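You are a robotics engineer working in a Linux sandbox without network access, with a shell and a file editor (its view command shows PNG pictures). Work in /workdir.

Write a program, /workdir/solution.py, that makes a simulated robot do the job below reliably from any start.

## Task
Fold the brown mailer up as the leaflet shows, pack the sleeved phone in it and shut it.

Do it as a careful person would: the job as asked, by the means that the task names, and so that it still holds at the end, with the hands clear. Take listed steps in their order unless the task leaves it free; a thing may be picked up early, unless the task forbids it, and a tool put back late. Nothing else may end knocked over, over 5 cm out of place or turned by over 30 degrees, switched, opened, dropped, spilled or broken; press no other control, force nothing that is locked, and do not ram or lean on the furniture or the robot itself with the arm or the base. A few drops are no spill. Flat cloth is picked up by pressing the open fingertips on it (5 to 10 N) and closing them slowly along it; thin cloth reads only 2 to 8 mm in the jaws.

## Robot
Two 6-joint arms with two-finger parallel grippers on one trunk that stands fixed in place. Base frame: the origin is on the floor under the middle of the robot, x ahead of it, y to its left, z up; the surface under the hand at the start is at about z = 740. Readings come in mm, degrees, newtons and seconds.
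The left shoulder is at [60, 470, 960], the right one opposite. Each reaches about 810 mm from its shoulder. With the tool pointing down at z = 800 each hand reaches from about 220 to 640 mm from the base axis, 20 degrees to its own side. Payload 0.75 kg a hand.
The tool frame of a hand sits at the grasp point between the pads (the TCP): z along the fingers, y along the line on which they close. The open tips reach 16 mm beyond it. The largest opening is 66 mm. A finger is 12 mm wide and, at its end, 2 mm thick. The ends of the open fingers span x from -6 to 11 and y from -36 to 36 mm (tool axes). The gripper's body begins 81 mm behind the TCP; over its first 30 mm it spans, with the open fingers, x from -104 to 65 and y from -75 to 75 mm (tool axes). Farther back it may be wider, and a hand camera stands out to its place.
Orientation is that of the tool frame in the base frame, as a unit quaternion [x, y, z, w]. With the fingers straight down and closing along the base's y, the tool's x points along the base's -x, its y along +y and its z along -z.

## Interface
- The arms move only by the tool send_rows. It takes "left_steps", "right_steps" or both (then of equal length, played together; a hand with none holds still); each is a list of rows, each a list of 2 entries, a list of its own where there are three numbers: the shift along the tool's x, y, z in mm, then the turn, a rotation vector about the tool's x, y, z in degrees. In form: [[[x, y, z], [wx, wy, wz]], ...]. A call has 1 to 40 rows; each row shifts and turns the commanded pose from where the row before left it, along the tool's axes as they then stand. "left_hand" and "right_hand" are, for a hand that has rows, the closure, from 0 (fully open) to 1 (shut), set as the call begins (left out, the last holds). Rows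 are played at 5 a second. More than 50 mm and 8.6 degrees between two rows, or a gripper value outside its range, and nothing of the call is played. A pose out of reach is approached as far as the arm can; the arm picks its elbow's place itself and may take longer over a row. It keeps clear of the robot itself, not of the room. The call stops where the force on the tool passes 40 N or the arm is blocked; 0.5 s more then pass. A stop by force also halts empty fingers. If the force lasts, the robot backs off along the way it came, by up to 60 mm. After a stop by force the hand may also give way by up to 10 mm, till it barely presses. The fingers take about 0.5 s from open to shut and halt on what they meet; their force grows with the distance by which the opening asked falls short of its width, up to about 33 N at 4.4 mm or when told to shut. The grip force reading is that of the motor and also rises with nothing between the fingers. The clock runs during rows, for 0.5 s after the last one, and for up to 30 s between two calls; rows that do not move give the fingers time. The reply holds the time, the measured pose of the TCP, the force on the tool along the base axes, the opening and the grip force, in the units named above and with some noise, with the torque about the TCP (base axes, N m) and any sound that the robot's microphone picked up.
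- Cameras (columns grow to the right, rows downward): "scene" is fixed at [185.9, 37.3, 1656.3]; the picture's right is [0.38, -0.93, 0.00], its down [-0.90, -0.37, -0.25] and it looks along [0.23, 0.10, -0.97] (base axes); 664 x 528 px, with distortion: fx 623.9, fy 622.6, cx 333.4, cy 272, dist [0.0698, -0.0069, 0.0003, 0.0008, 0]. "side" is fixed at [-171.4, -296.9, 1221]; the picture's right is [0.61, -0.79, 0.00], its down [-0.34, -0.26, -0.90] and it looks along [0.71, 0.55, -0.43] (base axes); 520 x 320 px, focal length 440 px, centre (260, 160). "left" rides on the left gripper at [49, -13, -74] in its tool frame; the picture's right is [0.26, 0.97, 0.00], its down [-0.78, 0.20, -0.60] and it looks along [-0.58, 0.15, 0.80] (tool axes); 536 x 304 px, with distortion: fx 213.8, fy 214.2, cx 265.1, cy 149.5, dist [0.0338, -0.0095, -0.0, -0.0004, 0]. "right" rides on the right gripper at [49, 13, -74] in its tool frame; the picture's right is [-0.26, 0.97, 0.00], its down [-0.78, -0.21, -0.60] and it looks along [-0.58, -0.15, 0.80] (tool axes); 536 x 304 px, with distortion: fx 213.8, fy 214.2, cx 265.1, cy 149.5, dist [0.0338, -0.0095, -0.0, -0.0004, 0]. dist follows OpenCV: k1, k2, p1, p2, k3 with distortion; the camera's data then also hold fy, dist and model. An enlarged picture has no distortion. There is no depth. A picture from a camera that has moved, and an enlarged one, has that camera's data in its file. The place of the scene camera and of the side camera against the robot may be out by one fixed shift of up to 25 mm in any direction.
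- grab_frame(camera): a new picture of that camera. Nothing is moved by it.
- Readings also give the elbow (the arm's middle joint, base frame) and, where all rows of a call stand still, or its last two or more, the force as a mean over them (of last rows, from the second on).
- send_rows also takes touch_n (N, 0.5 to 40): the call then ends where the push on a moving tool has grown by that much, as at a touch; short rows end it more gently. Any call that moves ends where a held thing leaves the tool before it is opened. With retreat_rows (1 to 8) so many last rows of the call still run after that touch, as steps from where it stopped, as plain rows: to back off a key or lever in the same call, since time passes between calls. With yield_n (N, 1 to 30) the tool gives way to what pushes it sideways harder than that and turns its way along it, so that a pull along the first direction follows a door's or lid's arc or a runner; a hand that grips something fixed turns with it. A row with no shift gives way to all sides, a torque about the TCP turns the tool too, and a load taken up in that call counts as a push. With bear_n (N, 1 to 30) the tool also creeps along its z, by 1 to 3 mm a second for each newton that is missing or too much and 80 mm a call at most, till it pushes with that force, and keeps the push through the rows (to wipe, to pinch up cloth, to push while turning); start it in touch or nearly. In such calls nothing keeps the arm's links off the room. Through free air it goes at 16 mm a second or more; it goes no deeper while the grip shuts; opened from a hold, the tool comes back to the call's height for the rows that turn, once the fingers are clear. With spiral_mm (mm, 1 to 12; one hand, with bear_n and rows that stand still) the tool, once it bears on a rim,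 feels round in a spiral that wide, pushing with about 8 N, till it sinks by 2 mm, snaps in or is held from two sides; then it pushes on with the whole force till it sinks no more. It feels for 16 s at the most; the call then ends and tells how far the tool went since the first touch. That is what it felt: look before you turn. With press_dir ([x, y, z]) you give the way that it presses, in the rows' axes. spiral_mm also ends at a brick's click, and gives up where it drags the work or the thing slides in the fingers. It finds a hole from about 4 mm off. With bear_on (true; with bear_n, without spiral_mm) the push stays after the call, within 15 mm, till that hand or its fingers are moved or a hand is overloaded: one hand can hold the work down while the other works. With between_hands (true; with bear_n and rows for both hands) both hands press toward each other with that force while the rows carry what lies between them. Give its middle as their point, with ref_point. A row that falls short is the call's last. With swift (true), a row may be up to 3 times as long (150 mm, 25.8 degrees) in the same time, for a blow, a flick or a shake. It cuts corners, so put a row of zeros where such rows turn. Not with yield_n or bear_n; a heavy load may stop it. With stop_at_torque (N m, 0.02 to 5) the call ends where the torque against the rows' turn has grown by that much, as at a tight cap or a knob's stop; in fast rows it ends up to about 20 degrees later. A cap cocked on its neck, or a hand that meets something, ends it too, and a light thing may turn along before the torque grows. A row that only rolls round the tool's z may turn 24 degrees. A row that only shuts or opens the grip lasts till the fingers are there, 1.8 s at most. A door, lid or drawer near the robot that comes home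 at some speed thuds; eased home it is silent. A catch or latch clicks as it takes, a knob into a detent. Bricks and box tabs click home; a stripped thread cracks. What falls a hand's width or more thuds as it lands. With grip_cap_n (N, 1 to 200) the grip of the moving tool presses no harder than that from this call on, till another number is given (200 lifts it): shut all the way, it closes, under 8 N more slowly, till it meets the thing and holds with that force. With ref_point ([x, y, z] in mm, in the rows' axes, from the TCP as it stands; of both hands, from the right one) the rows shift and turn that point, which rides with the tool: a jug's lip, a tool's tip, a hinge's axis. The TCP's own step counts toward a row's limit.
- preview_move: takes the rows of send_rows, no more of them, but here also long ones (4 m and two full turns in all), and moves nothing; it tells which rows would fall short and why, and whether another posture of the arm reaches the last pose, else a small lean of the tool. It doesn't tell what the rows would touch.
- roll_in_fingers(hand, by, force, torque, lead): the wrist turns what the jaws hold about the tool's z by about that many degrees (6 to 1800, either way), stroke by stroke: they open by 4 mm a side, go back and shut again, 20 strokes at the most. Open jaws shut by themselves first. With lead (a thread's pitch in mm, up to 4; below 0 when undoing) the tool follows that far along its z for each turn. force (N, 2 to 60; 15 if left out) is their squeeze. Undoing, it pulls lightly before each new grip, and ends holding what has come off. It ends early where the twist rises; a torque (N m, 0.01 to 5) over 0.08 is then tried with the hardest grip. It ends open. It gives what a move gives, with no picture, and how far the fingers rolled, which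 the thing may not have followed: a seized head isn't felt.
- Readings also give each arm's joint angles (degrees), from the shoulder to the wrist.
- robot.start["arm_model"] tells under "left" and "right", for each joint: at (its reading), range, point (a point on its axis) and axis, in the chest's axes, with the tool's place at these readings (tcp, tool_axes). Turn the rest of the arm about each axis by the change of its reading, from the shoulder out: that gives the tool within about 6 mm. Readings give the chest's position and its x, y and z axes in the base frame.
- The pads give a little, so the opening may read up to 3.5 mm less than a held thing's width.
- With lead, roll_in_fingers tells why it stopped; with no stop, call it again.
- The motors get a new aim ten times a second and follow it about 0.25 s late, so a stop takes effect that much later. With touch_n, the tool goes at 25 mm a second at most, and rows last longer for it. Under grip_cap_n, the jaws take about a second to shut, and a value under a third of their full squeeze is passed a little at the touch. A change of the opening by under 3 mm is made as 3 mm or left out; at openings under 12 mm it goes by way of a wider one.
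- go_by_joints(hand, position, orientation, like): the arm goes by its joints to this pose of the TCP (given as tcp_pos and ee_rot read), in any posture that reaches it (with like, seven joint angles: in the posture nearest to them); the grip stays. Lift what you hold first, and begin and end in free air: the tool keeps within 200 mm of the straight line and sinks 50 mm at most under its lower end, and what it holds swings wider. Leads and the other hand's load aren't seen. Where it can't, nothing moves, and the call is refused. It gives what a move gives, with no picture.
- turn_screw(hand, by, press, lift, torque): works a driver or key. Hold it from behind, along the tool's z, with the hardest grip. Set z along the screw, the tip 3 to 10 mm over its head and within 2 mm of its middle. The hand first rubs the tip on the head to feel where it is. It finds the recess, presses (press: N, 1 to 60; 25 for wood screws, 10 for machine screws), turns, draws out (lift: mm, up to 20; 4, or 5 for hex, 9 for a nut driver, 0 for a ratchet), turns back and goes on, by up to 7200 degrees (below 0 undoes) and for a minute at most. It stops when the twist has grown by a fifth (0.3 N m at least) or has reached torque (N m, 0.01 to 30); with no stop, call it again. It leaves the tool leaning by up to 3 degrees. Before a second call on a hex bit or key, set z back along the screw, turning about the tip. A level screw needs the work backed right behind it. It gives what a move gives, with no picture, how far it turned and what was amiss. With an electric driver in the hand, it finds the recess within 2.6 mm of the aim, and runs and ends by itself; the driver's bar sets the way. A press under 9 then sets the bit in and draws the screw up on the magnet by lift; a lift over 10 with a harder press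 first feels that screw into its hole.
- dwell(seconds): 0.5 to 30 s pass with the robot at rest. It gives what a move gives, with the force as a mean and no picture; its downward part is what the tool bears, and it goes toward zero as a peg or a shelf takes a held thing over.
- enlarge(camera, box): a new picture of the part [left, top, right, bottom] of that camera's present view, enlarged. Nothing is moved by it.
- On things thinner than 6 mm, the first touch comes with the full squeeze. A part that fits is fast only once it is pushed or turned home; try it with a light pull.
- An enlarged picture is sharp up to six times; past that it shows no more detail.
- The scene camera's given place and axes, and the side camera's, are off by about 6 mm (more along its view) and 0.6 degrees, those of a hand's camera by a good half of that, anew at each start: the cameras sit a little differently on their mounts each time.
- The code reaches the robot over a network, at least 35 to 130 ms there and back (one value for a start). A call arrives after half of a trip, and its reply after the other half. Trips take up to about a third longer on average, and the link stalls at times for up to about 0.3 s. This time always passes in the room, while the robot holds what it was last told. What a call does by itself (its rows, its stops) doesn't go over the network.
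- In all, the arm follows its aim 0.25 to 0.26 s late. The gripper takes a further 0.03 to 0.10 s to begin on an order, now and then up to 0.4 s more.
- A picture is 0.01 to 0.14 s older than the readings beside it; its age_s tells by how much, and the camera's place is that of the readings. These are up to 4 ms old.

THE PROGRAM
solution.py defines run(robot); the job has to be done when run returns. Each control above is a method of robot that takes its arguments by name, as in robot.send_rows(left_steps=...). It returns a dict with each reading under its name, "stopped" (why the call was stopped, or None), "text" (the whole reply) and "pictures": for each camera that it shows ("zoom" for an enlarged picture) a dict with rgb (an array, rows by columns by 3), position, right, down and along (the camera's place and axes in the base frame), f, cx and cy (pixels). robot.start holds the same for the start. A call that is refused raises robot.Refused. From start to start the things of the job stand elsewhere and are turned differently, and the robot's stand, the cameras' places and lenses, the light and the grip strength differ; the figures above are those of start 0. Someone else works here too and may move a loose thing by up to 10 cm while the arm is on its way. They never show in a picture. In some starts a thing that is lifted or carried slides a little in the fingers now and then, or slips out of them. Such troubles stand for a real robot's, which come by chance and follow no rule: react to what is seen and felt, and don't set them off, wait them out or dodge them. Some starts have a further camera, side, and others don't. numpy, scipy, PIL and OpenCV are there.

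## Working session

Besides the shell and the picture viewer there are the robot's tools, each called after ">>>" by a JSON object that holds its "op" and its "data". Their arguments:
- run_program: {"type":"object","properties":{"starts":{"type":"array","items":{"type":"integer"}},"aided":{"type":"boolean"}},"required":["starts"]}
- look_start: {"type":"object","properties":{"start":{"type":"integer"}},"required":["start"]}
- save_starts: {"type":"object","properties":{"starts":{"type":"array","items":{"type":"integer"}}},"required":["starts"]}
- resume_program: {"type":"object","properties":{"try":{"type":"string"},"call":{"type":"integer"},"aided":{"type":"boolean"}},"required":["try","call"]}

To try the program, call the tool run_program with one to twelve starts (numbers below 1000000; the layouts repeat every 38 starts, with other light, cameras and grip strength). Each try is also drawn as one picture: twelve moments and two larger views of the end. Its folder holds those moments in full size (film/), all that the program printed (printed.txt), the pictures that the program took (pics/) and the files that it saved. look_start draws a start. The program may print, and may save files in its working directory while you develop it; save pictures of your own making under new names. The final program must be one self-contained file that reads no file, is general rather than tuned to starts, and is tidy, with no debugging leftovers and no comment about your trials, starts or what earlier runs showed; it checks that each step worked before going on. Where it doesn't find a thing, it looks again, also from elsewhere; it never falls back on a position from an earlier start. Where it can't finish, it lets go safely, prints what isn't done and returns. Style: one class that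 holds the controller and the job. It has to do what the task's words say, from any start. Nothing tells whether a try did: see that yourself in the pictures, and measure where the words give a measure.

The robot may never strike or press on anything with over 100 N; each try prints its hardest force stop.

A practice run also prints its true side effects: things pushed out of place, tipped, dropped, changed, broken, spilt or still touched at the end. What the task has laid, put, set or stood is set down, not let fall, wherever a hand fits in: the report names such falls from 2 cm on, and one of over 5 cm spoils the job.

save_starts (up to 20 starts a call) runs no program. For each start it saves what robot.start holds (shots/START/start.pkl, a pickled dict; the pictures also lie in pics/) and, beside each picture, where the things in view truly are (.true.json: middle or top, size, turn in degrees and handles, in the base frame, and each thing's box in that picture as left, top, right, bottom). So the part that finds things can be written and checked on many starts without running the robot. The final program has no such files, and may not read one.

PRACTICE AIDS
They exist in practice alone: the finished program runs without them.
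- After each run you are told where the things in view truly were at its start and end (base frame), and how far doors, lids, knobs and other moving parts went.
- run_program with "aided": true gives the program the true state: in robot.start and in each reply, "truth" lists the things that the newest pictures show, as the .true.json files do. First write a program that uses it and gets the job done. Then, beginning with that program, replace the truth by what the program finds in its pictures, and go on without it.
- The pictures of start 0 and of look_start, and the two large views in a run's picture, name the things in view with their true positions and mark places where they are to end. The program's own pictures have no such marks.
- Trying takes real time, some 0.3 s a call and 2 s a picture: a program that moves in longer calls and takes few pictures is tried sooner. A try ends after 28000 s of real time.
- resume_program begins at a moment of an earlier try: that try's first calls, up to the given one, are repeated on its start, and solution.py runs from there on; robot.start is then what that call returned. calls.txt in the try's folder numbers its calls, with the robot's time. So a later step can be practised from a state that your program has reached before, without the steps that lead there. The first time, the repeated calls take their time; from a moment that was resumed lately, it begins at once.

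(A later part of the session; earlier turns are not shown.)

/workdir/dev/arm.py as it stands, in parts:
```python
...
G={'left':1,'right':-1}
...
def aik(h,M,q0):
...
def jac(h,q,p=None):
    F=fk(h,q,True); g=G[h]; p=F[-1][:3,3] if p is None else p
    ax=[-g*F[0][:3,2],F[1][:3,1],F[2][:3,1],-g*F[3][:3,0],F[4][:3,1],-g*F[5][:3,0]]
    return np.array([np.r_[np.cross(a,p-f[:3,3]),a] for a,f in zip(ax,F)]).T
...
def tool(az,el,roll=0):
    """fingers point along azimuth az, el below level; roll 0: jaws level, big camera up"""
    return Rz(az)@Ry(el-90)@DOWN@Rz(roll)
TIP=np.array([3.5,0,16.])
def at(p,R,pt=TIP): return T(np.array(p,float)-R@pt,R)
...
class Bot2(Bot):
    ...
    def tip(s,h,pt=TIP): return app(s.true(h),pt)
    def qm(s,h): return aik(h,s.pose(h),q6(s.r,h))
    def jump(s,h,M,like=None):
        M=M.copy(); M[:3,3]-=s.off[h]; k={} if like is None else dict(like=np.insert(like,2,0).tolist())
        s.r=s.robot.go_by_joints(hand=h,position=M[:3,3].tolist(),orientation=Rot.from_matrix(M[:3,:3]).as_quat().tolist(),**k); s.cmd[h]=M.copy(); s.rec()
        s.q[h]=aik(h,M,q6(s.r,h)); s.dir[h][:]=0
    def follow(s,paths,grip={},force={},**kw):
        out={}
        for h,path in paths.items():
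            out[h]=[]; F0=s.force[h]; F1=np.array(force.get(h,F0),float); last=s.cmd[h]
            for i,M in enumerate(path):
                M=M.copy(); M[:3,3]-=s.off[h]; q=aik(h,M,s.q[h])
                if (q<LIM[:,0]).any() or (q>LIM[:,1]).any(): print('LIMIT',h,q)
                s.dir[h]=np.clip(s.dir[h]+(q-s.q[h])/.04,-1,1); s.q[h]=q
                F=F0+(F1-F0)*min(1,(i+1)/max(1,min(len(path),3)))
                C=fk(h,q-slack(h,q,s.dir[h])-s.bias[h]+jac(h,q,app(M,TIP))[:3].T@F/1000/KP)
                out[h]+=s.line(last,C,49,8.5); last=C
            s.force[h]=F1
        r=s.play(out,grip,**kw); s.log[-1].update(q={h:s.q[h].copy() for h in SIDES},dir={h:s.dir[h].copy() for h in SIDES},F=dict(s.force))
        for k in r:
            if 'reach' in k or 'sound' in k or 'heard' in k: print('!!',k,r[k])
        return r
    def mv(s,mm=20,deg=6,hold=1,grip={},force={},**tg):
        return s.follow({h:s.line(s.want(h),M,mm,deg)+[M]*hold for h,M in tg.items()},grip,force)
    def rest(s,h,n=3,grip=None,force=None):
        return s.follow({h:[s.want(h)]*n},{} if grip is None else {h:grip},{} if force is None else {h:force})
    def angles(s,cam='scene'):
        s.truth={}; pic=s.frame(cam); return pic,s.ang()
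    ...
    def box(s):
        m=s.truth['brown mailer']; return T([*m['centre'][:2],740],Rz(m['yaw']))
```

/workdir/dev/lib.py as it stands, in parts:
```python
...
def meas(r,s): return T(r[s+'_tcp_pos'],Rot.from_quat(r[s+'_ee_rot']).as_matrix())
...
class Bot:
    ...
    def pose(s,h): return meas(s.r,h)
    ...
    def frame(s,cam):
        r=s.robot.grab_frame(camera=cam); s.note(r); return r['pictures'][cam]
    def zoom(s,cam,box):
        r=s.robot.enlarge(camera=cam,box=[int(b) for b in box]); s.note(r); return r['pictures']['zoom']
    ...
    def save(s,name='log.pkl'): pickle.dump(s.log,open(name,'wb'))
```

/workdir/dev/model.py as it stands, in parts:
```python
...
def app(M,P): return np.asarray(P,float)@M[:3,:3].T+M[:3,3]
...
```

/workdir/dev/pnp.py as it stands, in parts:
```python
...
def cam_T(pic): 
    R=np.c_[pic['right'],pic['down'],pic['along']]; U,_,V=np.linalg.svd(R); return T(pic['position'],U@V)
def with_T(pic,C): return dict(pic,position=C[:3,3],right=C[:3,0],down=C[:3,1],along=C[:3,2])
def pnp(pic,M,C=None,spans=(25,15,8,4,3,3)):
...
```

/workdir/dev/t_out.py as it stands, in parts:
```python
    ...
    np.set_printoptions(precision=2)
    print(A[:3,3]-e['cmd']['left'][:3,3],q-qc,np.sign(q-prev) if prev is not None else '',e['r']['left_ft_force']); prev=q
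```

>>> {"op": "run_program", "data": {"starts": [25], "aided": true}}

```text
start 25: the program ran to its end; ended at 39 s after 48 calls; force stops 1, the hardest at 41 N; side effects: return box is still touched; return box left inner is still touched; picture: runs/009_start25/film.png
truly, at the start (base frame, mm): brown mailer middle [374.0, 25.0, 741.0], turned -91.0 degrees; sleeved phone middle [375.0, -280.0, 756.0], turned -137.0 degrees; brown mailer inside top [378.0, 25.0, 743.0], turned -91.0 degrees; brown mailer right inner wall middle [370.0, -142.0, 741.0], turned to 0.0 degrees (shut 90.0, open 0.0); brown mailer right wall top middle [371.0, -117.0, 741.0], turned to 0.0 degrees (shut 90.0, open 0.0); blue parts tray middle [375.0, -280.0, 745.0], turned -137.0 degrees; brown mailer right outer wall middle [371.0, -91.0, 741.0], turned to 0.0 degrees (shut 90.0, open 0.0); brown mailer right front ear middle [296.0, -86.0, 741.0], turned to -0.0 degrees (shut 90.0, open 0.0); brown mailer right back ear middle [446.0, -90.0, 741.0], turned to 0.0 degrees (shut 90.0, open 0.0); brown mailer front wall middle [298.0, 27.0, 741.0], turned to 0.0 degrees (shut 90.0, open 0.0); brown mailer left front ear middle [301.0, 140.0, 741.0], turned to -0.0 degrees (shut 90.0, open 0.0); brown mailer left outer wall middle [377.0, 141.0, 741.0], turned to 0.0 degrees (shut 90.0, open 0.0); brown mailer left wall top middle [377.0, 167.0, 741.0], turned to 0.0 degrees (shut 90.0, open 0.0); brown mailer right lid wing middle [525.0, -76.0, 741.0], turned to 0.0 degrees (shut 90.0, open 0.0); brown mailer left inner wall middle [378.0, 192.0, 741.0], turned to 0.0 degrees (shut 90.0, open 0.0); brown mailer back wall middle [451.0, 23.0, 741.0],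 turned to -0.0 degrees (shut 90.0, open 0.0)
truly, at the end (base frame, mm): brown mailer middle [379.0, -26.0, 741.0], turned -90.0 degrees; sleeved phone middle [378.0, -327.0, 756.0], turned -132.0 degrees; brown mailer inside top [383.0, -26.0, 743.0], turned -90.0 degrees; brown mailer left inner wall middle [378.0, 141.0, 742.0], turned to 0.5 degrees (shut 90.0, open 0.0); brown mailer left wall top middle [378.0, 115.0, 742.0], turned to 0.3 degrees (shut 90.0, open 0.0); brown mailer back wall middle [456.0, -26.0, 742.0], turned to 0.0 degrees (shut 90.0, open 0.0); brown mailer left outer wall middle [378.0, 90.0, 742.0], turned to 0.1 degrees (shut 90.0, open 0.0); brown mailer front wall middle [303.0, -27.0, 742.0], turned to 0.1 degrees (shut 90.0, open 0.0); brown mailer left front ear middle [303.0, 86.0, 742.0], turned to 0.0 degrees (shut 90.0, open 0.0); brown mailer left back ear middle [453.0, 87.0, 742.0], turned to 0.0 degrees (shut 90.0, open 0.0); brown mailer right outer wall middle [380.0, -142.0, 742.0], turned to 0.1 degrees (shut 90.0, open 0.0); brown mailer right back ear middle [455.0, -139.0, 742.0], turned to 0.0 degrees (shut 90.0, open 0.0); brown mailer right front ear middle [304.0, -140.0, 742.0], turned to 0.0 degrees (shut 90.0, open 0.0); brown mailer lid middle [530.0, -25.0, 742.0], turned to -0.0 degrees (shut 90.0, open 0.0); brown mailer right wall top middle [380.0, -168.0, 742.0], turned to 0.3 degrees (shut 90.0, open 0.0); brown mailer left lid wing middle [532.0, 73.0, 742.0], turned to 0.2 degrees (shut 90.0, open 0.0)
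truly, parts that move: brown mailer right inner wall turns from 90 (shut) to 0 (open) degrees: 0 at the start, 0 to 0.2 on the way, 0.2 at the end; brown mailer right wall top turns from 90 (shut) to 0 (open) degrees: 0 at the start, 0 to 0.3 on the way, 0.3 at the end; brown mailer right outer wall turns from 90 (shut) to 0 (open) degrees: 0 at the start, 0 to 0.3 on the way, 0.1 at the end; brown mailer right front ear turns from 90 (shut) to 0 (open) degrees: -0 at the start, -0 to -0 on the way, 0 at the end; brown mailer right back ear turns from 90 (shut) to 0 (open) degrees: 0 at the start, 0 to 0 on the way, 0 at the end; brown mailer front wall turns from 90 (shut) to 0 (open) degrees: 0 at the start, 0 to 0.1 on the way, 0.1 at the end; brown mailer left front ear turns from 90 (shut) to 0 (open) degrees: -0 at the start, -0 to -0 on the way, 0 at the end; brown mailer left outer wall turns from 90 (shut) to 0 (open) degrees: 0 at the start, 0 to 0.4 on the way, 0.1 at the end
[1.8 0.2 2.1] [-4.1, -5.5, 8.6]
-5 [3.3 2.4 2. ] [-4.4, -6.4, 12.3]
-10 [4.6 4.2 1.8] [-5.7, -8.5, 15.2]
-15 [5.5 5.5 1.9] [-6.1, -9.6, 19.6]
[-1.4  0.4 -1.2]
10 [-0.1  0.9  8.6] [-4.6, 1.6, 3.0]
5 [-0.6  1.   3.4] [-5.2, 0.6, 3.7]
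0 [-0.5  1.3  1.4] [-10.4, 7.7, 13.6]
-5 [-0.3  1.4  0.8] [-14.1, 12.4, 22.6]
-8 [-0.1  1.4  0.5] [-17.2, 15.4, 29.0]
STOPPED stopped in row 3 (left hand): the force on the tool passed its limit at 41 N (the readings are from after the stop); the commanded pose is now the measured one
-200 [-206.1   -0.3    1.3] [-1.6, 3.2, 7.5] {'outerL': 0.3, 'front': 0.1} [380.0, 33.0, 741.0]
-195 [-200.8   -1.2    1.7] [-2.3, 1.3, 4.0] {'outerL': 0.2, 'front': 0.1} [380.0, 29.0, 742.0]
-190 [-196.5   -1.6    1.9] [-2.8, 2.6, 4.6] {'outerL': 0.2, 'front': 0.1} [380.0, 27.0, 741.0]
-185 [-194.4   -0.3    2. ] [-2.8, 5.0, 5.7] {'topL': 0.1, 'outerL': 0.2, 'front': 0.1} [380.0, 25.0, 741.0]
-180 [-190.4    0.2    2.3] [-3.6, 6.1, 4.0] {'innerL': 0.2, 'topL': 0.3, 'outerL': 0.1, 'outerR': 0.1, 'front': 0.1} [381.0, 21.0, 741.0]
-175 [-184.    -1.     2.4] [-4.0, 3.6, 3.4] {'innerL': 0.3, 'topL': 0.4, 'outerL': 0.2, 'outerR': 0.1, 'front': 0.1} [380.0, 15.0, 741.0]
-170 [-178.    -0.9    3.4] [-4.2, 4.2, 2.9] {'innerL': 0.4, 'topL': 0.5, 'outerL': 0.4, 'front': 0.1, 'outerR': 0.1, 'topR': 0.1, 'innerR': 0.1} [380.0, 9.0, 741.0]
-165 [-173.    -1.3    3.3] [-4.7, 3.7, 2.8] {'innerL': 0.5, 'topL': 0.6, 'outerL': 0.3, 'front': 0.1, 'outerR': 0.1, 'topR': 0.2, 'innerR': 0.1} [380.0, 4.0, 741.0]
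-160 [-167.8   -0.5    3.5] [-3.7, 3.9, 3.4] {'innerL': 0.6, 'topL': 0.7, 'outerL': 0.2, 'front': 0.1, 'outerR': 0.2, 'topR': 0.2, 'innerR': 0.2} [380.0, -1.0, 741.0]
-155 [-163.    -0.8    2.8] [-3.7, 4.4, 3.7] {'innerL': 0.5, 'topL': 0.3, 'front': 0.1, 'outerR': 0.3, 'topR': 0.3, 'innerR': 0.2} [380.0, -6.0, 741.0]
-150 [-157.1   -0.9    3.6] [-4.3, 3.5, 2.1] {'innerL': 0.5, 'topL': 0.4, 'outerL': 0.3, 'front': 0.1, 'outerR': 0.2, 'topR': 0.3, 'innerR': 0.2} [380.0, -12.0, 741.0]
-145 [-152.3   -0.3    3.6] [-3.7, 3.9, 2.6] {'innerL': 0.5, 'topL': 0.4, 'outerL': 0.2, 'front': 0.1, 'outerR': 0.2, 'topR': 0.3, 'innerR': 0.2} [379.0, -17.0, 741.0]
-140 [-147.9   -0.4    3.2] [-4.4, 3.7, 3.9] {'innerL': 0.5, 'topL': 0.3, 'front': 0.1, 'outerR': 0.2, 'topR': 0.3, 'innerR': 0.2} [379.0, -21.0, 741.0]
-135 [-142.4   -0.5    3.7] [-3.9, 5.0, 3.3] {'innerL': 0.5, 'topL': 0.3, 'outerL': 0.1, 'front': 0.1, 'outerR': 0.1, 'topR': 0.3, 'wingL': 0.2} [379.0, -26.0, 741.0]
```

```bash
cd /workdir; python3 - <<'E'
import re
s=open('dev/arm.py').read()
s=s.replace("""        for k in r:
            if 'reach' in k""","""        if r['stopped']:
            for h in SIDES:
                print('   after stop',h,meas(r,h)[:3,3]-s.cmd[h][:3,3],r[h+'_ft_force'])
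                if h in paths: s.sync(h)
        for k in r:
            if 'reach' in k""")
s=s.replace("    def mv(s","""    def sync(s,h):
        s.cmd[h]=s.pose(h); s.q[h]=s.qm(h); s.force[h]=np.zeros(3)
    def mv(s""")
open('dev/arm.py','w').write(s)
E
cat > solution.py <<'E'
import sys; sys.path.insert(0,'/workdir/dev')
from arm import *
def run(robot):
    b=Bot2(robot); M=b.box(); P=lambda x,y,z:app(M,[x,y,z]); yaw=b.truth['brown mailer']['yaw']
    RR=tool(60,55,0); RL=tool(yaw,35,90); FT=TIP+[0,34*np.sign(-RL[2,1]),0]
    b.jump('right',at(P(40,0,120),RR)); b.jump('left',at(P(-205,0,120),RL,FT))
    b.mv(right=at(P(40,0,20),RR),grip={'right':1})
    b.mv(right=at(P(40,0,2),RR),mm=5); b.rest('right',force=[0,0,-15]); print(b.tip('right')-P(40,0,0),b.r['right_ft_force'])
    b.mv(left=at(P(-197,0,20),RL,FT))
    for z in (6,4,3,2):
        b.mv(left=at(P(-197,0,z),RL,FT),mm=5); print(z,b.tip('left',FT)-P(-205,0,0),b.r['left_ft_force'])
    def rep(x):
        pic,a=b.angles()
        print(x,app(inv(M),b.tip('left',FT)),b.r['left_ft_force'],{k:v for k,v in a.items() if abs(v)>.5},b.truth.get('brown mailer',{}).get('centre'))
    for x in range(-194,-175,3):
        b.mv(left=at(P(x,0,2),RL,FT),mm=3); rep(x)
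    b.frame('left')
    for z in (4,6,8,10,14,18,24):
        b.mv(left=at(P(x,0,z),RL,FT),mm=3); rep(z)
    b.frame('left')
    b.save()
E
```

```text
(no output)
```

>>> {"op": "run_program", "data": {"starts": [25], "aided": true}}

```text
start 25: the program ran to its end; ended at 32 s after 40 calls; force stops 0; side effects: return box is still touched; picture: runs/010_start25/film.png
truly, at the start (base frame, mm): brown mailer middle [374.0, 25.0, 741.0], turned -91.0 degrees; sleeved phone middle [375.0, -280.0, 756.0], turned -137.0 degrees; brown mailer inside top [378.0, 25.0, 743.0], turned -91.0 degrees; brown mailer right inner wall middle [370.0, -142.0, 741.0], turned to 0.0 degrees (shut 90.0, open 0.0); brown mailer right wall top middle [371.0, -117.0, 741.0], turned to 0.0 degrees (shut 90.0, open 0.0); blue parts tray middle [375.0, -280.0, 745.0], turned -137.0 degrees; brown mailer right outer wall middle [371.0, -91.0, 741.0], turned to 0.0 degrees (shut 90.0, open 0.0); brown mailer right front ear middle [296.0, -86.0, 741.0], turned to -0.0 degrees (shut 90.0, open 0.0); brown mailer right back ear middle [446.0, -90.0, 741.0], turned to 0.0 degrees (shut 90.0, open 0.0); brown mailer front wall middle [298.0, 27.0, 741.0], turned to 0.0 degrees (shut 90.0, open 0.0); brown mailer left front ear middle [301.0, 140.0, 741.0], turned to -0.0 degrees (shut 90.0, open 0.0); brown mailer left outer wall middle [377.0, 141.0, 741.0], turned to 0.0 degrees (shut 90.0, open 0.0); brown mailer left wall top middle [377.0, 167.0, 741.0], turned to 0.0 degrees (shut 90.0, open 0.0); brown mailer right lid wing middle [525.0, -76.0, 741.0], turned to 0.0 degrees (shut 90.0, open 0.0); brown mailer left inner wall middle [378.0, 192.0, 741.0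], turned to 0.0 degrees (shut 90.0, open 0.0); brown mailer back wall middle [451.0, 23.0, 741.0], turned to -0.0 degrees (shut 90.0, open 0.0)
truly, at the end (base frame, mm): brown mailer middle [375.0, 23.0, 741.0], turned -92.0 degrees; sleeved phone middle [375.0, -280.0, 756.0], turned -137.0 degrees; brown mailer inside top [379.0, 23.0, 743.0], turned -92.0 degrees; brown mailer left inner wall middle [382.0, 190.0, 742.0], turned to 0.3 degrees (shut 90.0, open 0.0); brown mailer left wall top middle [381.0, 165.0, 742.0], turned to 0.4 degrees (shut 90.0, open 0.0); brown mailer right outer wall middle [371.0, -93.0, 742.0], turned to 0.1 degrees (shut 90.0, open 0.0); brown mailer left outer wall middle [380.0, 139.0, 741.0], turned to -0.0 degrees (shut 90.0, open 0.0); brown mailer back wall middle [452.0, 20.0, 742.0], turned to 0.1 degrees (shut 90.0, open 0.0); brown mailer left front ear middle [305.0, 139.0, 742.0], turned to 0.0 degrees (shut 90.0, open 0.0); brown mailer right wall top middle [370.0, -119.0, 742.0], turned to -0.0 degrees (shut 90.0, open 0.0); brown mailer front wall middle [299.0, 26.0, 742.0], turned to 0.1 degrees (shut 90.0, open 0.0); brown mailer right back ear middle [446.0, -93.0, 742.0], turned to 0.0 degrees (shut 90.0, open 0.0); brown mailer right front ear middle [296.0, -87.0, 742.0], turned to 0.0 degrees (shut 90.0, open 0.0); brown mailer left back ear middle [455.0, 133.0, 742.0], turned to 0.0 degrees (shut 90.0, open 0.0); brown mailer right inner wall middle [369.0, -144.0, 742.0], turned to -0.0 degrees (shut 90.0, open 0.0); brown mailer lid middle [527.0, 17.0, 742.0], turned to -0.0 degrees (shut 90.0, open 0.0)
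truly, parts that move: brown mailer right inner wall turns from 90 (shut) to 0 (open) degrees: 0 at the start, 0 to 0 on the way, -0 at the end; brown mailer right wall top turns from 90 (shut) to 0 (open) degrees: 0 at the start, 0 to 0 on the way, -0 at the end; brown mailer right outer wall turns from 90 (shut) to 0 (open) degrees: 0 at the start, 0 to 0.1 on the way, 0.1 at the end; brown mailer right front ear turns from 90 (shut) to 0 (open) degrees: -0 at the start, -0 to -0 on the way, 0 at the end; brown mailer right back ear turns from 90 (shut) to 0 (open) degrees: 0 at the start, 0 to 0 on the way, 0 at the end; brown mailer front wall turns from 90 (shut) to 0 (open) degrees: 0 at the start, 0 to 0.1 on the way, 0.1 at the end; brown mailer left front ear turns from 90 (shut) to 0 (open) degrees: -0 at the start, -0 to -0 on the way, 0 at the end; brown mailer left outer wall turns from 90 (shut) to 0 (open) degrees: 0 at the start, 0 to 0.1 on the way, -0 at the end
[1.  0.1 2.2] [3.5, 1.9, 17.4]
6 [-0.4 -8.4  4.1] [-5.2, 2.0, 2.6]
4 [-0.1 -8.2  2. ] [-5.4, 2.8, 5.4]
3 [ 0.1 -8.3  2. ] [-5.2, 1.8, 5.2]
2 [ 0.6 -8.3  2. ] [-4.8, 2.8, 5.2]
-194 [-196.3    1.1    1.9] [-8.0, 6.8, 9.9] {} [374.0, 26.0, 741.0]
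-191 [-196.1    1.1    2.1] [-7.5, 10.4, 11.2] {} [374.0, 26.0, 741.0]
-188 [-195.     3.7    2.1] [-6.6, 11.7, 10.0] {} [374.0, 26.0, 741.0]
-185 [-194.3    4.5    2.1] [-7.9, 16.8, 15.5] {} [374.0, 25.0, 741.0]
-182 [-194.1    5.4    2. ] [-8.1, 20.2, 16.4] {} [374.0, 25.0, 741.0]
-179 [-193.     7.4    2.2] [-7.4, 22.7, 16.1] {} [375.0, 24.0, 741.0]
-176 [-192.4    8.6    2.3] [-8.5, 27.6, 19.2] {} [376.0, 24.0, 741.0]
4 [-192.3    9.     2.5] [0.8, 21.3, 6.6] {} [376.0, 23.0, 741.0]
6 [-192.4    8.9    2.5] [3.8, 17.9, 2.0] {} [376.0, 23.0, 741.0]
8 [-192.3    8.8    2.6] [5.7, 16.7, -1.9] {} [376.0, 23.0, 741.0]
10 [-192.2    8.1    2.7] [6.7, 15.2, -6.0] {} [376.0, 23.0, 741.0]
14 [-191.8    7.7    6. ] [6.8, 14.9, -3.3] {'innerL': 2.3, 'topL': 2.1} [376.0, 23.0, 741.0]
18 [-191.1    7.6   10.2] [5.6, 15.7, -4.0] {'innerL': 5.0, 'topL': 4.3} [375.0, 23.0, 741.0]
24 [-176.9   -0.3   18.4] [3.8, -1.9, -5.7] {} [375.0, 23.0, 741.0]
```

```bash
cd /workdir; cat >> dev/arm.py <<'E'
def unit(v): v=np.array(v,float); return v/np.linalg.norm(v)
def aim(z,x=None,y=None):
    z=unit(z)
    if y is not None: y=unit(np.array(y)-z*np.dot(y,z)); x=np.cross(y,z)
    else: x=unit(np.array(x)-z*np.dot(x,z)); y=np.cross(z,x)
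    return np.c_[x,y,z]
sind=lambda a:math.sin(math.radians(a)); cosd=lambda a:math.cos(math.radians(a))
E
cat > solution.py <<'E'
import sys; sys.path.insert(0,'/workdir/dev')
from arm import *
def run(robot):
    b=Bot2(robot); M=b.box(); P=lambda x,y,z:app(M,[x,y,z]); B=M[:3,:3]
    RR=B@aim([-.6,0,-.8],y=[0,1,0])
    if RR[2,0]>0: RR=RR@Rz(180)
    RL=B@aim([0,sind(15),-cosd(15)],x=[1,0,0]); FT=TIP+[0,-33*np.sign(RL[:,1]@B[:,1]),0]
    b.jump('right',at(P(50,-25,120),RR)); b.jump('left',at(P(-45,-110,120),RL,FT)); print(b.q)
    b.mv(right=at(P(50,-25,20),RR),grip={'right':1})
    b.mv(right=at(P(50,-25,2),RR),mm=5); b.rest('right',force=[0,0,-15])
    loc=lambda:app(inv(M),b.tip('left',FT))
    def rep(x):
        pic,a=b.angles()
        print(x,loc(),B.T@b.r['left_ft_force'],{k:v for k,v in a.items() if abs(v)>.7},b.truth.get('brown mailer',{}).get('centre'))
    b.mv(left=at(P(-45,-110,15),RL,FT))
    b.mv(left=at(P(-45,-110,-2),RL,FT),mm=4); z0=loc()[2]; print('table',z0)
    y=-110
    while y<-85:
        y+=2; b.mv(left=at(P(-45,y,z0-.3),RL,FT),mm=2); print(y,loc(),B.T@b.r['left_ft_force'])
        if y-loc()[1]>5: break
    y0=loc()[1]; b.frame('left')
    for th in (4,8,12,16,20,30,40,50,60):
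        r=40-th*.1; b.mv(left=at(P(-45,y0+45-r*cosd(th),z0+r*sind(th)),RL,FT),mm=3); rep(th)
        if th==20: b.frame('left')
    b.frame('left')
    b.save()
E
```

```text
(no output)
```

>>> {"op": "run_program", "data": {"starts": [25], "aided": true}}

```text
start 25: the program ran to its end; ended at 29 s after 32 calls; force stops 0; side effects: return box is still touched; picture: runs/011_start25/film.png
truly, at the start (base frame, mm): brown mailer middle [374.0, 25.0, 741.0], turned -91.0 degrees; sleeved phone middle [375.0, -280.0, 756.0], turned -137.0 degrees; brown mailer inside top [378.0, 25.0, 743.0], turned -91.0 degrees; brown mailer right inner wall middle [370.0, -142.0, 741.0], turned to 0.0 degrees (shut 90.0, open 0.0); brown mailer right wall top middle [371.0, -117.0, 741.0], turned to 0.0 degrees (shut 90.0, open 0.0); blue parts tray middle [375.0, -280.0, 745.0], turned -137.0 degrees; brown mailer right outer wall middle [371.0, -91.0, 741.0], turned to 0.0 degrees (shut 90.0, open 0.0); brown mailer right front ear middle [296.0, -86.0, 741.0], turned to -0.0 degrees (shut 90.0, open 0.0); brown mailer right back ear middle [446.0, -90.0, 741.0], turned to 0.0 degrees (shut 90.0, open 0.0); brown mailer front wall middle [298.0, 27.0, 741.0], turned to 0.0 degrees (shut 90.0, open 0.0); brown mailer left front ear middle [301.0, 140.0, 741.0], turned to -0.0 degrees (shut 90.0, open 0.0); brown mailer left outer wall middle [377.0, 141.0, 741.0], turned to 0.0 degrees (shut 90.0, open 0.0); brown mailer left wall top middle [377.0, 167.0, 741.0], turned to 0.0 degrees (shut 90.0, open 0.0); brown mailer right lid wing middle [525.0, -76.0, 741.0], turned to 0.0 degrees (shut 90.0, open 0.0); brown mailer left inner wall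 middle [378.0, 192.0, 741.0], turned to 0.0 degrees (shut 90.0, open 0.0); brown mailer back wall middle [451.0, 23.0, 741.0], turned to -0.0 degrees (shut 90.0, open 0.0)
truly, at the end (base frame, mm): brown mailer middle [374.0, 25.0, 741.0], turned -91.0 degrees; sleeved phone middle [375.0, -280.0, 756.0], turned -137.0 degrees; brown mailer inside top [378.0, 25.0, 743.0], turned -91.0 degrees; brown mailer right outer wall middle [371.0, -91.0, 741.0], turned to 0.0 degrees (shut 90.0, open 0.0); brown mailer front wall middle [298.0, 27.0, 742.0], turned to 0.2 degrees (shut 90.0, open 0.0); brown mailer right front ear middle [296.0, -86.0, 742.0], turned to 0.0 degrees (shut 90.0, open 0.0); brown mailer left front ear middle [302.0, 140.0, 742.0], turned to 0.0 degrees (shut 90.0, open 0.0); brown mailer right wall top middle [371.0, -116.0, 742.0], turned to -0.0 degrees (shut 90.0, open 0.0); brown mailer left outer wall middle [377.0, 141.0, 742.0], turned to 0.1 degrees (shut 90.0, open 0.0); brown mailer right back ear middle [447.0, -90.0, 742.0], turned to 0.0 degrees (shut 90.0, open 0.0); brown mailer left wall top middle [378.0, 167.0, 742.0], turned to -0.0 degrees (shut 90.0, open 0.0); brown mailer right inner wall middle [370.0, -142.0, 742.0], turned to -0.0 degrees (shut 90.0, open 0.0); brown mailer back wall middle [451.0, 23.0, 742.0], turned to 0.0 degrees (shut 90.0, open 0.0); brown mailer left inner wall middle [379.0, 193.0, 742.0], turned to -0.0 degrees (shut 90.0, open 0.0); brown mailer left back ear middle [453.0, 136.0, 742.0], turned to -0.0 degrees (shut 90.0, open 0.0); brown mailer right lid wing middle [525.0, -76.0, 742.0], turned to 0.0 degrees (shut 90.0, open 0.0)
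truly, parts that move: brown mailer right inner wall turns from 90 (shut) to 0 (open) degrees: 0 at the start, 0 to 0 on the way, -0 at the end; brown mailer right wall top turns from 90 (shut) to 0 (open) degrees: 0 at the start, 0 to 0 on the way, -0 at the end; brown mailer right outer wall turns from 90 (shut) to 0 (open) degrees: 0 at the start, 0 to 0 on the way, 0 at the end; brown mailer right front ear turns from 90 (shut) to 0 (open) degrees: -0 at the start, -0 to -0 on the way, 0 at the end; brown mailer right back ear turns from 90 (shut) to 0 (open) degrees: 0 at the start, 0 to 0 on the way, 0 at the end; brown mailer front wall turns from 90 (shut) to 0 (open) degrees: 0 at the start, 0 to 0.2 on the way, 0.2 at the end; brown mailer left front ear turns from 90 (shut) to 0 (open) degrees: -0 at the start, -0 to -0 on the way, 0 at the end; brown mailer left outer wall turns from 90 (shut) to 0 (open) degrees: 0 at the start, 0 to 0.1 on the way, 0.1 at the end
{'left': array([ 65.3,  22. ,  95.5, -16.2,  56.9, 162.6]), 'right': array([ 48.1,  25.3,  99.5,  44.6,  34. , -74. ])}
table 3.226153661512626
-108 [ -44.8 -108.8    3.9] [-0.1 -1.4 -1.3]
-106 [ -45.  -107.6    3.6] [-5.  -3.3  6.3]
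-104 [ -44.9 -107.4    3.5] [-10.4  -7.7   9.6]
-102 [ -45.2 -107.5    3.5] [-11.5 -10.3  10.4]
4 [ -44.4 -104.7    5. ] [-3.3 -3.5 -2.8] {} [374.0, 26.0, 741.0]
8 [ -44.4 -104.1    6.3] [-1.2 -2.4 -1.5] {} [374.0, 25.0, 741.0]
12 [ -46.4 -102.1    7.1] [-1.3 -0.  -3.8] {} [374.0, 25.0, 741.0]
16 [ -46.4 -100.2    9.2] [-1.2 -1.2 -3.6] {} [374.0, 25.0, 741.0]
20 [-46.4 -99.3  11.2] [-1.3 -1.2 -4.4] {} [374.0, 25.0, 741.0]
30 [-46.  -95.2  16.5] [-0.9 -0.8 -4.2] {} [374.0, 25.0, 741.0]
40 [-45.2 -91.3  21. ] [-1.1 -1.6 -3.6] {} [374.0, 25.0, 741.0]
50 [-45.7 -85.8  25.7] [-1.3 -0.5 -4.2] {} [374.0, 25.0, 741.0]
60 [-47.1 -80.1  27.1] [-3.4 -2.8  0. ] {} [374.0, 25.0, 741.0]
```

```bash
cd /workdir; cat > dev/t_c.py <<'E'
import sys; sys.path.insert(0,'dev')
from arm import *
from scipy.optimize import least_squares
np.set_printoptions(precision=2)
D=pickle.load(open('dev/D.pkl','rb')); h='left'
print(D[0][1],D[5][1])
def grav(h,q):
    F=fk(h,q,True); g=G[h]
    ms=[(.8,app(F[1],[20,0,210]),1),(.32,app(F[2],[105,0,0]),2),(.41,app(F[3],[50,0,0]),3),(.115,app(F[4],[46,0,10]),4),(.75,app(F[6],[-15,0,-100]),5)]
    t=np.zeros(6)
    for m,p,k in ms: t[:k+1]+=(jac(h,q,p)[:3].T@[0,0,-9.81*m]/1000)[:k+1]
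    return t
TG=np.array([grav(h,d[0]) for d in D]); print(TG.mean(0),TG.std(0))
def res(x,mode):
    r=[]
    for (q,X,C),t in zip(D,TG):
        qq=q+x[:6]
        if mode>=1: qq=qq+x[15:21]*t
        if mode>=2: qq=qq+x[21:27]*np.tanh(t/.02)
        P=T([325,264,740])@T([x[12],x[13],0],Rz(x[14]))@T([-325,-264,-740])
        A=fk(h,qq); Cm=A@X@T(x[6:9],rv(x[9:12])); Ct=P@C; tp=app(inv(Cm)@A,TIP)
        r+=list(app(Ct,tp)-app(Cm,tp))+list(vr(Ct[:3,:3]@Cm[:3,:3].T)*2)
    pr=np.r_[[2]*6,[3]*3,[.5]*3,.5,.5,.5,[1]*6,[1]*6]
    return np.r_[r,x/pr*.3]
for mode in (0,1,2):
    s=least_squares(res,np.zeros(27),args=(mode,)); r=s.fun[:-27].reshape(-1,6)
    print(mode,r.std(0),'\n off',s.x[:6],'cam',s.x[6:12],'blank',s.x[12:15],'flex',s.x[15:21],'lash',s.x[21:])
E
python3 dev/t_c.py
```

```text
[[  0.26  -0.78  -0.58  48.82]
 [  0.97   0.21   0.15 -12.72]
 [ -0.    -0.6    0.8  -73.43]
 [  0.     0.     0.     1.  ]] [[  0.26  -0.78  -0.58  49.05]
 [  0.97   0.21   0.15 -11.98]
 [  0.    -0.6    0.8  -73.79]
 [  0.     0.     0.     1.  ]]
[ 0.    5.9   3.11 -0.    0.12  0.01] [0.   1.08 0.26 0.15 0.12 0.02]
0 [0.37 0.7  0.41 0.29 0.15 0.21] 
 off [ 0.06 -0.43  0.64  0.55 -1.04  1.25] cam [ 1.76  0.23  1.54 -0.14  0.16  0.05] blank [-0.06  0.19 -0.64] flex [0. 0. 0. 0. 0. 0.] lash [0. 0. 0. 0. 0. 0.]
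1 [0.31 0.57 0.38 0.34 0.19 0.23] 
 off [ 0.05 -0.55  0.29  0.57 -1.1   1.22] cam [ 1.79  0.27  1.25 -0.12  0.16  0.07] blank [-0.52  0.55 -0.66] flex [ 0.    0.01  0.16 -0.23 -0.37 -1.23] lash [0. 0. 0. 0. 0. 0.]
2 [0.31 0.56 0.38 0.35 0.19 0.22] 
 off [ 0.05 -0.42  0.24  0.57 -1.11  1.23] cam [ 1.79  0.3   1.17 -0.11  0.17  0.07] blank [-0.51  0.54 -0.66] flex [ 0.    0.01  0.15 -0.49 -0.3  -0.08] lash [ 0.   -0.11  0.06  0.03 -0.02 -0.1 ]
```

```bash
cd /workdir; python3 - <<'E'
import sys; sys.path.insert(0,'dev')
from pnp import *
np.set_printoptions(precision=4)
for h in SIDES:
    X=[]
    for n in range(38):
        st=pickle.load(open(f'shots/{n}/start.pkl','rb')); X.append(inv(meas(st,h))@cam_T(st['pictures'][h]))
        if h=='left' and n<12: print(n,{k:(v['rgb'].shape,v['f'],v['cx'],v.get('dist')) for k,v in st['pictures'].items() if k in('left','scene')},list(st['pictures']))
    X=np.array(X); print(X.mean(0),X.std(0)[:3].max(0),vr(X.mean(0)[:3,:3]))
out=pickle.load(open('runs/007_start25/out.pkl','rb'))
E
```

```text
0 {'scene': ((528, 664, 3), 623.9, 333.4, array([ 0.0698, -0.0069,  0.0003,  0.0008,  0.    ])), 'left': ((304, 536, 3), 213.8, 265.1, array([ 0.0338, -0.0095, -0.    , -0.0004,  0.    ]))} ['scene', 'right', 'left', 'side']
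1 {'scene': ((528, 664, 3), 622.3, 333.4, array([ 0.0698, -0.0069,  0.0003,  0.0008,  0.    ])), 'left': ((304, 536, 3), 213.8, 265.1, array([ 0.0338, -0.0095, -0.    , -0.0004,  0.    ]))} ['scene', 'right', 'left', 'side']
2 {'scene': ((528, 664, 3), 713.6, 333.4, array([ 0.0698, -0.0069,  0.0003,  0.0008,  0.    ])), 'left': ((304, 536, 3), 213.8, 265.1, array([ 0.0338, -0.0095, -0.    , -0.0004,  0.    ]))} ['scene', 'right', 'left', 'side']
3 {'scene': ((528, 664, 3), 564.0, 333.4, array([ 0.0698, -0.0069,  0.0003,  0.0008,  0.    ])), 'left': ((304, 536, 3), 213.8, 265.1, array([ 0.0338, -0.0095, -0.    , -0.0004,  0.    ]))} ['scene', 'right', 'left', 'side']
4 {'scene': ((528, 664, 3), 585.9, 333.4, array([ 0.0698, -0.0069,  0.0003,  0.0008,  0.    ])), 'left': ((304, 536, 3), 213.8, 265.1, array([ 0.0338, -0.0095, -0.    , -0.0004,  0.    ]))} ['scene', 'right', 'left', 'side']
5 {'scene': ((528, 664, 3), 581.2, 333.4, array([ 0.0698, -0.0069,  0.0003,  0.0008,  0.    ])), 'left': ((304, 536, 3), 213.8, 265.1, array([ 0.0338, -0.0095, -0.    , -0.0004,  0.    ]))} ['scene', 'right', 'left', 'side']
6 {'scene': ((528, 664, 3), 482.2, 333.4, array([ 0.0698, -0.0069,  0.0003,  0.0008,  0.    ])), 'left': ((304, 536, 3), 213.8, 265.1, array([ 0.0338, -0.0095, -0.    , -0.0004,  0.    ]))} ['scene', 'right', 'left', 'side']
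7 {'scene': ((528, 664, 3), 458.3, 333.4, array([ 0.0698, -0.0069,  0.0003,  0.0008,  0.    ])), 'left': ((304, 536, 3), 213.8, 265.1, array([ 0.0338, -0.0095, -0.    , -0.0004,  0.    ]))} ['scene', 'right', 'left', 'side']
8 {'scene': ((528, 664, 3), 575.8, 333.4, array([ 0.0698, -0.0069,  0.0003,  0.0008,  0.    ])), 'left': ((304, 536, 3), 213.8, 265.1, array([ 0.0338, -0.0095, -0.    , -0.0004,  0.    ]))} ['scene', 'right', 'left', 'side']
9 {'scene': ((528, 664, 3), 639.0, 333.4, array([ 0.0698, -0.0069,  0.0003,  0.0008,  0.    ])), 'left': ((304, 536, 3), 213.8, 265.1, array([ 0.0338, -0.0095, -0.    , -0.0004,  0.    ]))} ['scene', 'right', 'left', 'side']
10 {'scene': ((528, 664, 3), 619.0, 333.4, array([ 0.0698, -0.0069,  0.0003,  0.0008,  0.    ])), 'left': ((304, 536, 3), 213.8, 265.1, array([ 0.0338, -0.0095, -0.    , -0.0004,  0.    ]))} ['scene', 'right', 'left', 'side']
11 {'scene': ((528, 664, 3), 550.5, 333.4, array([ 0.0698, -0.0069,  0.0003,  0.0008,  0.    ])), 'left': ((304, 536, 3), 213.8, 265.1, array([ 0.0338, -0.0095, -0.    , -0.0004,  0.    ]))} ['scene', 'right', 'left', 'side']
[[  0.2562  -0.7759  -0.5765  48.593 ]
 [  0.9666   0.2056   0.1528 -12.8566]
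 [ -0.      -0.5964   0.8027 -73.3638]
 [  0.       0.       0.       1.    ]] [0.0012 0.0012 0.001  0.7426] [-31.1426 -23.9616  72.4309]
[[ -0.2559  -0.7758  -0.5767  48.5764]
 [  0.9667  -0.2052  -0.1529  12.8459]
 [  0.0003  -0.5967   0.8025 -73.9871]
 [  0.       0.       0.       1.    ]] [0.0012 0.0011 0.0011 0.5971] [-25.667  -33.3743 100.789 ]
```

```bash
cd /workdir; python3 - <<'E'
import sys; sys.path.insert(0,'dev')
from pnp import *
np.set_printoptions(precision=2)
for n in range(0,38,4):
    st=pickle.load(open(f'shots/{n}/start.pkl','rb')); print(n,[(inv(meas(st,h))@cam_T(st['pictures'][h]))[:3,3] for h in SIDES],list(st['pictures']))
print([n for n in range(38) if 'side' not in pickle.load(open(f'shots/{n}/start.pkl','rb'))['pictures']])
L=pickle.load(open('runs/006_start28/log.pkl','rb'))
X=np.array([(inv(meas(e['r'],'left'))@cam_T(e['pic']))[:3,3] for e in L[2:]]); print(X.mean(0),X.std(0))
E
cat > dev/cal.py <<'E'
from arm import *
from pnp import *
from scipy.optimize import least_squares
XC={'left':T([48.7,-12.85,-73.7],rv([-31.14,-23.96,72.43])),'right':T([48.7,12.85,-73.7],rv([-25.67,-33.37,100.79]))}
class Bot3(Bot2):
    def __init__(s,robot):
        super().__init__(robot); s.dq={h:np.zeros(6) for h in SIDES}; s.X=dict(XC); s.views=[]; s.scene=np.eye(4)
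    def want(s,h): return fk(h,s.q[h]+s.dq[h])
    def true(s,h): return fk(h,s.qm(h)+s.dq[h])
    def read(s,h,M): return fk(h,aik(h,M,s.q[h]+s.dq[h])-s.dq[h])
    def follow(s,paths,grip={},force={},**kw):
        out={}
        for h,p in paths.items():
            q=s.q[h]+s.dq[h]; out[h]=[]
            for M in p: q=aik(h,M,q); out[h].append(fk(h,q-s.dq[h]))
        return super().follow(out,grip,force,**kw)
    def fix(s,pic,h):
        if h=='scene': return with_T(pic,s.scene@cam_T(pic))
        q=aik(h,cam_T(pic)@inv(XC[h]),q6(s.r,h)); return dict(with_T(pic,fk(h,q+s.dq[h])@s.X[h]),q=q)
    def shot(s,h): return s.fix(s.frame(h),h)
    def survey(s,M,poses):
        for tg in poses:
            s.mv(**tg,mm=40,deg=8,hold=3)
            for h in tg:
                pic=s.shot(h); C,n,res=pnp(pic,M); print('view',h,n,round(res,2),end='; ')
                if n>50: s.views.append((h,pic['q'],inv(M)@C))
        def f(x):
            r=[]; Mb=M@T([x[24],x[25],0],Rz(x[26]))
            for h,q,C in s.views:
                y=x[:12] if h=='left' else x[12:24]
                Cm=fk(h,q+y[:6])@XC[h]@T(y[6:9],rv(y[9:])); Ct=Mb@C
                r+=list(app(Ct,[0,0,110])-app(Cm,[0,0,110]))+list(vr(Ct[:3,:3]@Cm[:3,:3].T)*2)
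            return np.r_[r,.4*x/np.array(([.5,.7,.7,2,2,2]+[2.5]*3+[.3]*3)*2+[30,30,5])]
        o=least_squares(f,np.zeros(27)); x=o.x; print('\ncal',o.fun[:-27].std().round(2),np.round(x,2).tolist())
        for h,y in (('left',x[:12]),('right',x[12:24])): s.dq[h]=y[:6]; s.X[h]=XC[h]@T(y[6:9],rv(y[9:]))
        return M@T([x[24],x[25],0],Rz(x[26]))
    def dump(s,**k):
        pickle.dump((dict((a,v) for a,v in s.__dict__.items() if a not in('robot','log','r')),k,s.r['time_s']),open('state.pkl','wb'))
    def load(s,run):
        d,k,t=pickle.load(open(f'/workdir/runs/{run}/state.pkl','rb')); s.__dict__.update(d); return k
def look_pose(h,target,az,el,roll,dist):
    R=tool(az,el,roll); X=XC[h]
    return T(np.array(target)-dist*R@X[:3,2]-R@X[:3,3],R)
E
cat > solution.py <<'E'
import sys; sys.path.insert(0,'/workdir/dev')
from cal import *
def run(robot):
    b=Bot3(robot); M=b.box(); P=lambda x,y,z:app(M,[x,y,z])
    park={h:T([300,G[h]*330,960],tool(-G[h]*40,75)) for h in SIDES}
    b.mv(**park,mm=40)
    for h in SIDES:
        g=G[h]
        V=[look_pose(h,P(-g*x,y,0),-g*az,el,g*roll,d) for x,y,az,el,roll,d in [(60,60,40,90,0,190),(60,20,50,85,80,190),(90,0,80,65,140,180),(90,20,90,60,60,190),(60,-30,0,70,-60,180),(70,40,90,70,-70,190)]]
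        q=b.q[h]
        for v in V: q=aik(h,v,q); print(app(v,TIP),q)
        M=b.survey(M,[{h:v} for v in V]); b.views=[(a,q,C) for a,q,C in b.views]
        b.zoom(h,[150,50,370,170])
        b.mv(**{h:park[h]},mm=40)
    print(M[:3,3],vr(M[:3,:3]))
    b.dump(M=M,park=park)
E
```

```text
0 [array([ 49.14, -13.66, -73.39]), array([ 47.89,  13.4 , -74.28])] ['scene', 'right', 'left', 'side']
4 [array([ 49.59, -12.66, -73.18]), array([ 48.15,  12.25, -74.45])] ['scene', 'right', 'left', 'side']
8 [array([ 49.49, -13.6 , -73.21]), array([ 48.49,  13.16, -73.5 ])] ['scene', 'right', 'left', 'side']
12 [array([ 49.01, -12.25, -73.59]), array([ 48.42,  12.05, -74.13])] ['scene', 'right', 'left', 'side']
16 [array([ 49.26, -13.66, -73.29]), array([ 47.99,  12.86, -74.05])] ['scene', 'right', 'left', 'side']
20 [array([ 48.56, -13.86, -73.3 ]), array([ 48.27,  13.  , -74.18])] ['scene', 'right', 'left', 'side']
24 [array([ 49.14, -13.76, -73.55]), array([ 47.82,  13.36, -73.85])] ['scene', 'right', 'left', 'side']
28 [array([ 48.71, -12.2 , -73.11]), array([ 48.84,  12.46, -73.99])] ['scene', 'right', 'left', 'side']
32 [array([ 48.99, -11.96, -73.53]), array([ 48.64,  12.2 , -74.01])] ['scene', 'right', 'left', 'side']
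36 [array([ 47.71, -13.65, -73.44]), array([ 48.82,  13.81, -73.98])] ['scene', 'right', 'left', 'side']
[]
[ 48.91 -12.27 -73.53] [0.37 0.26 0.25]
```

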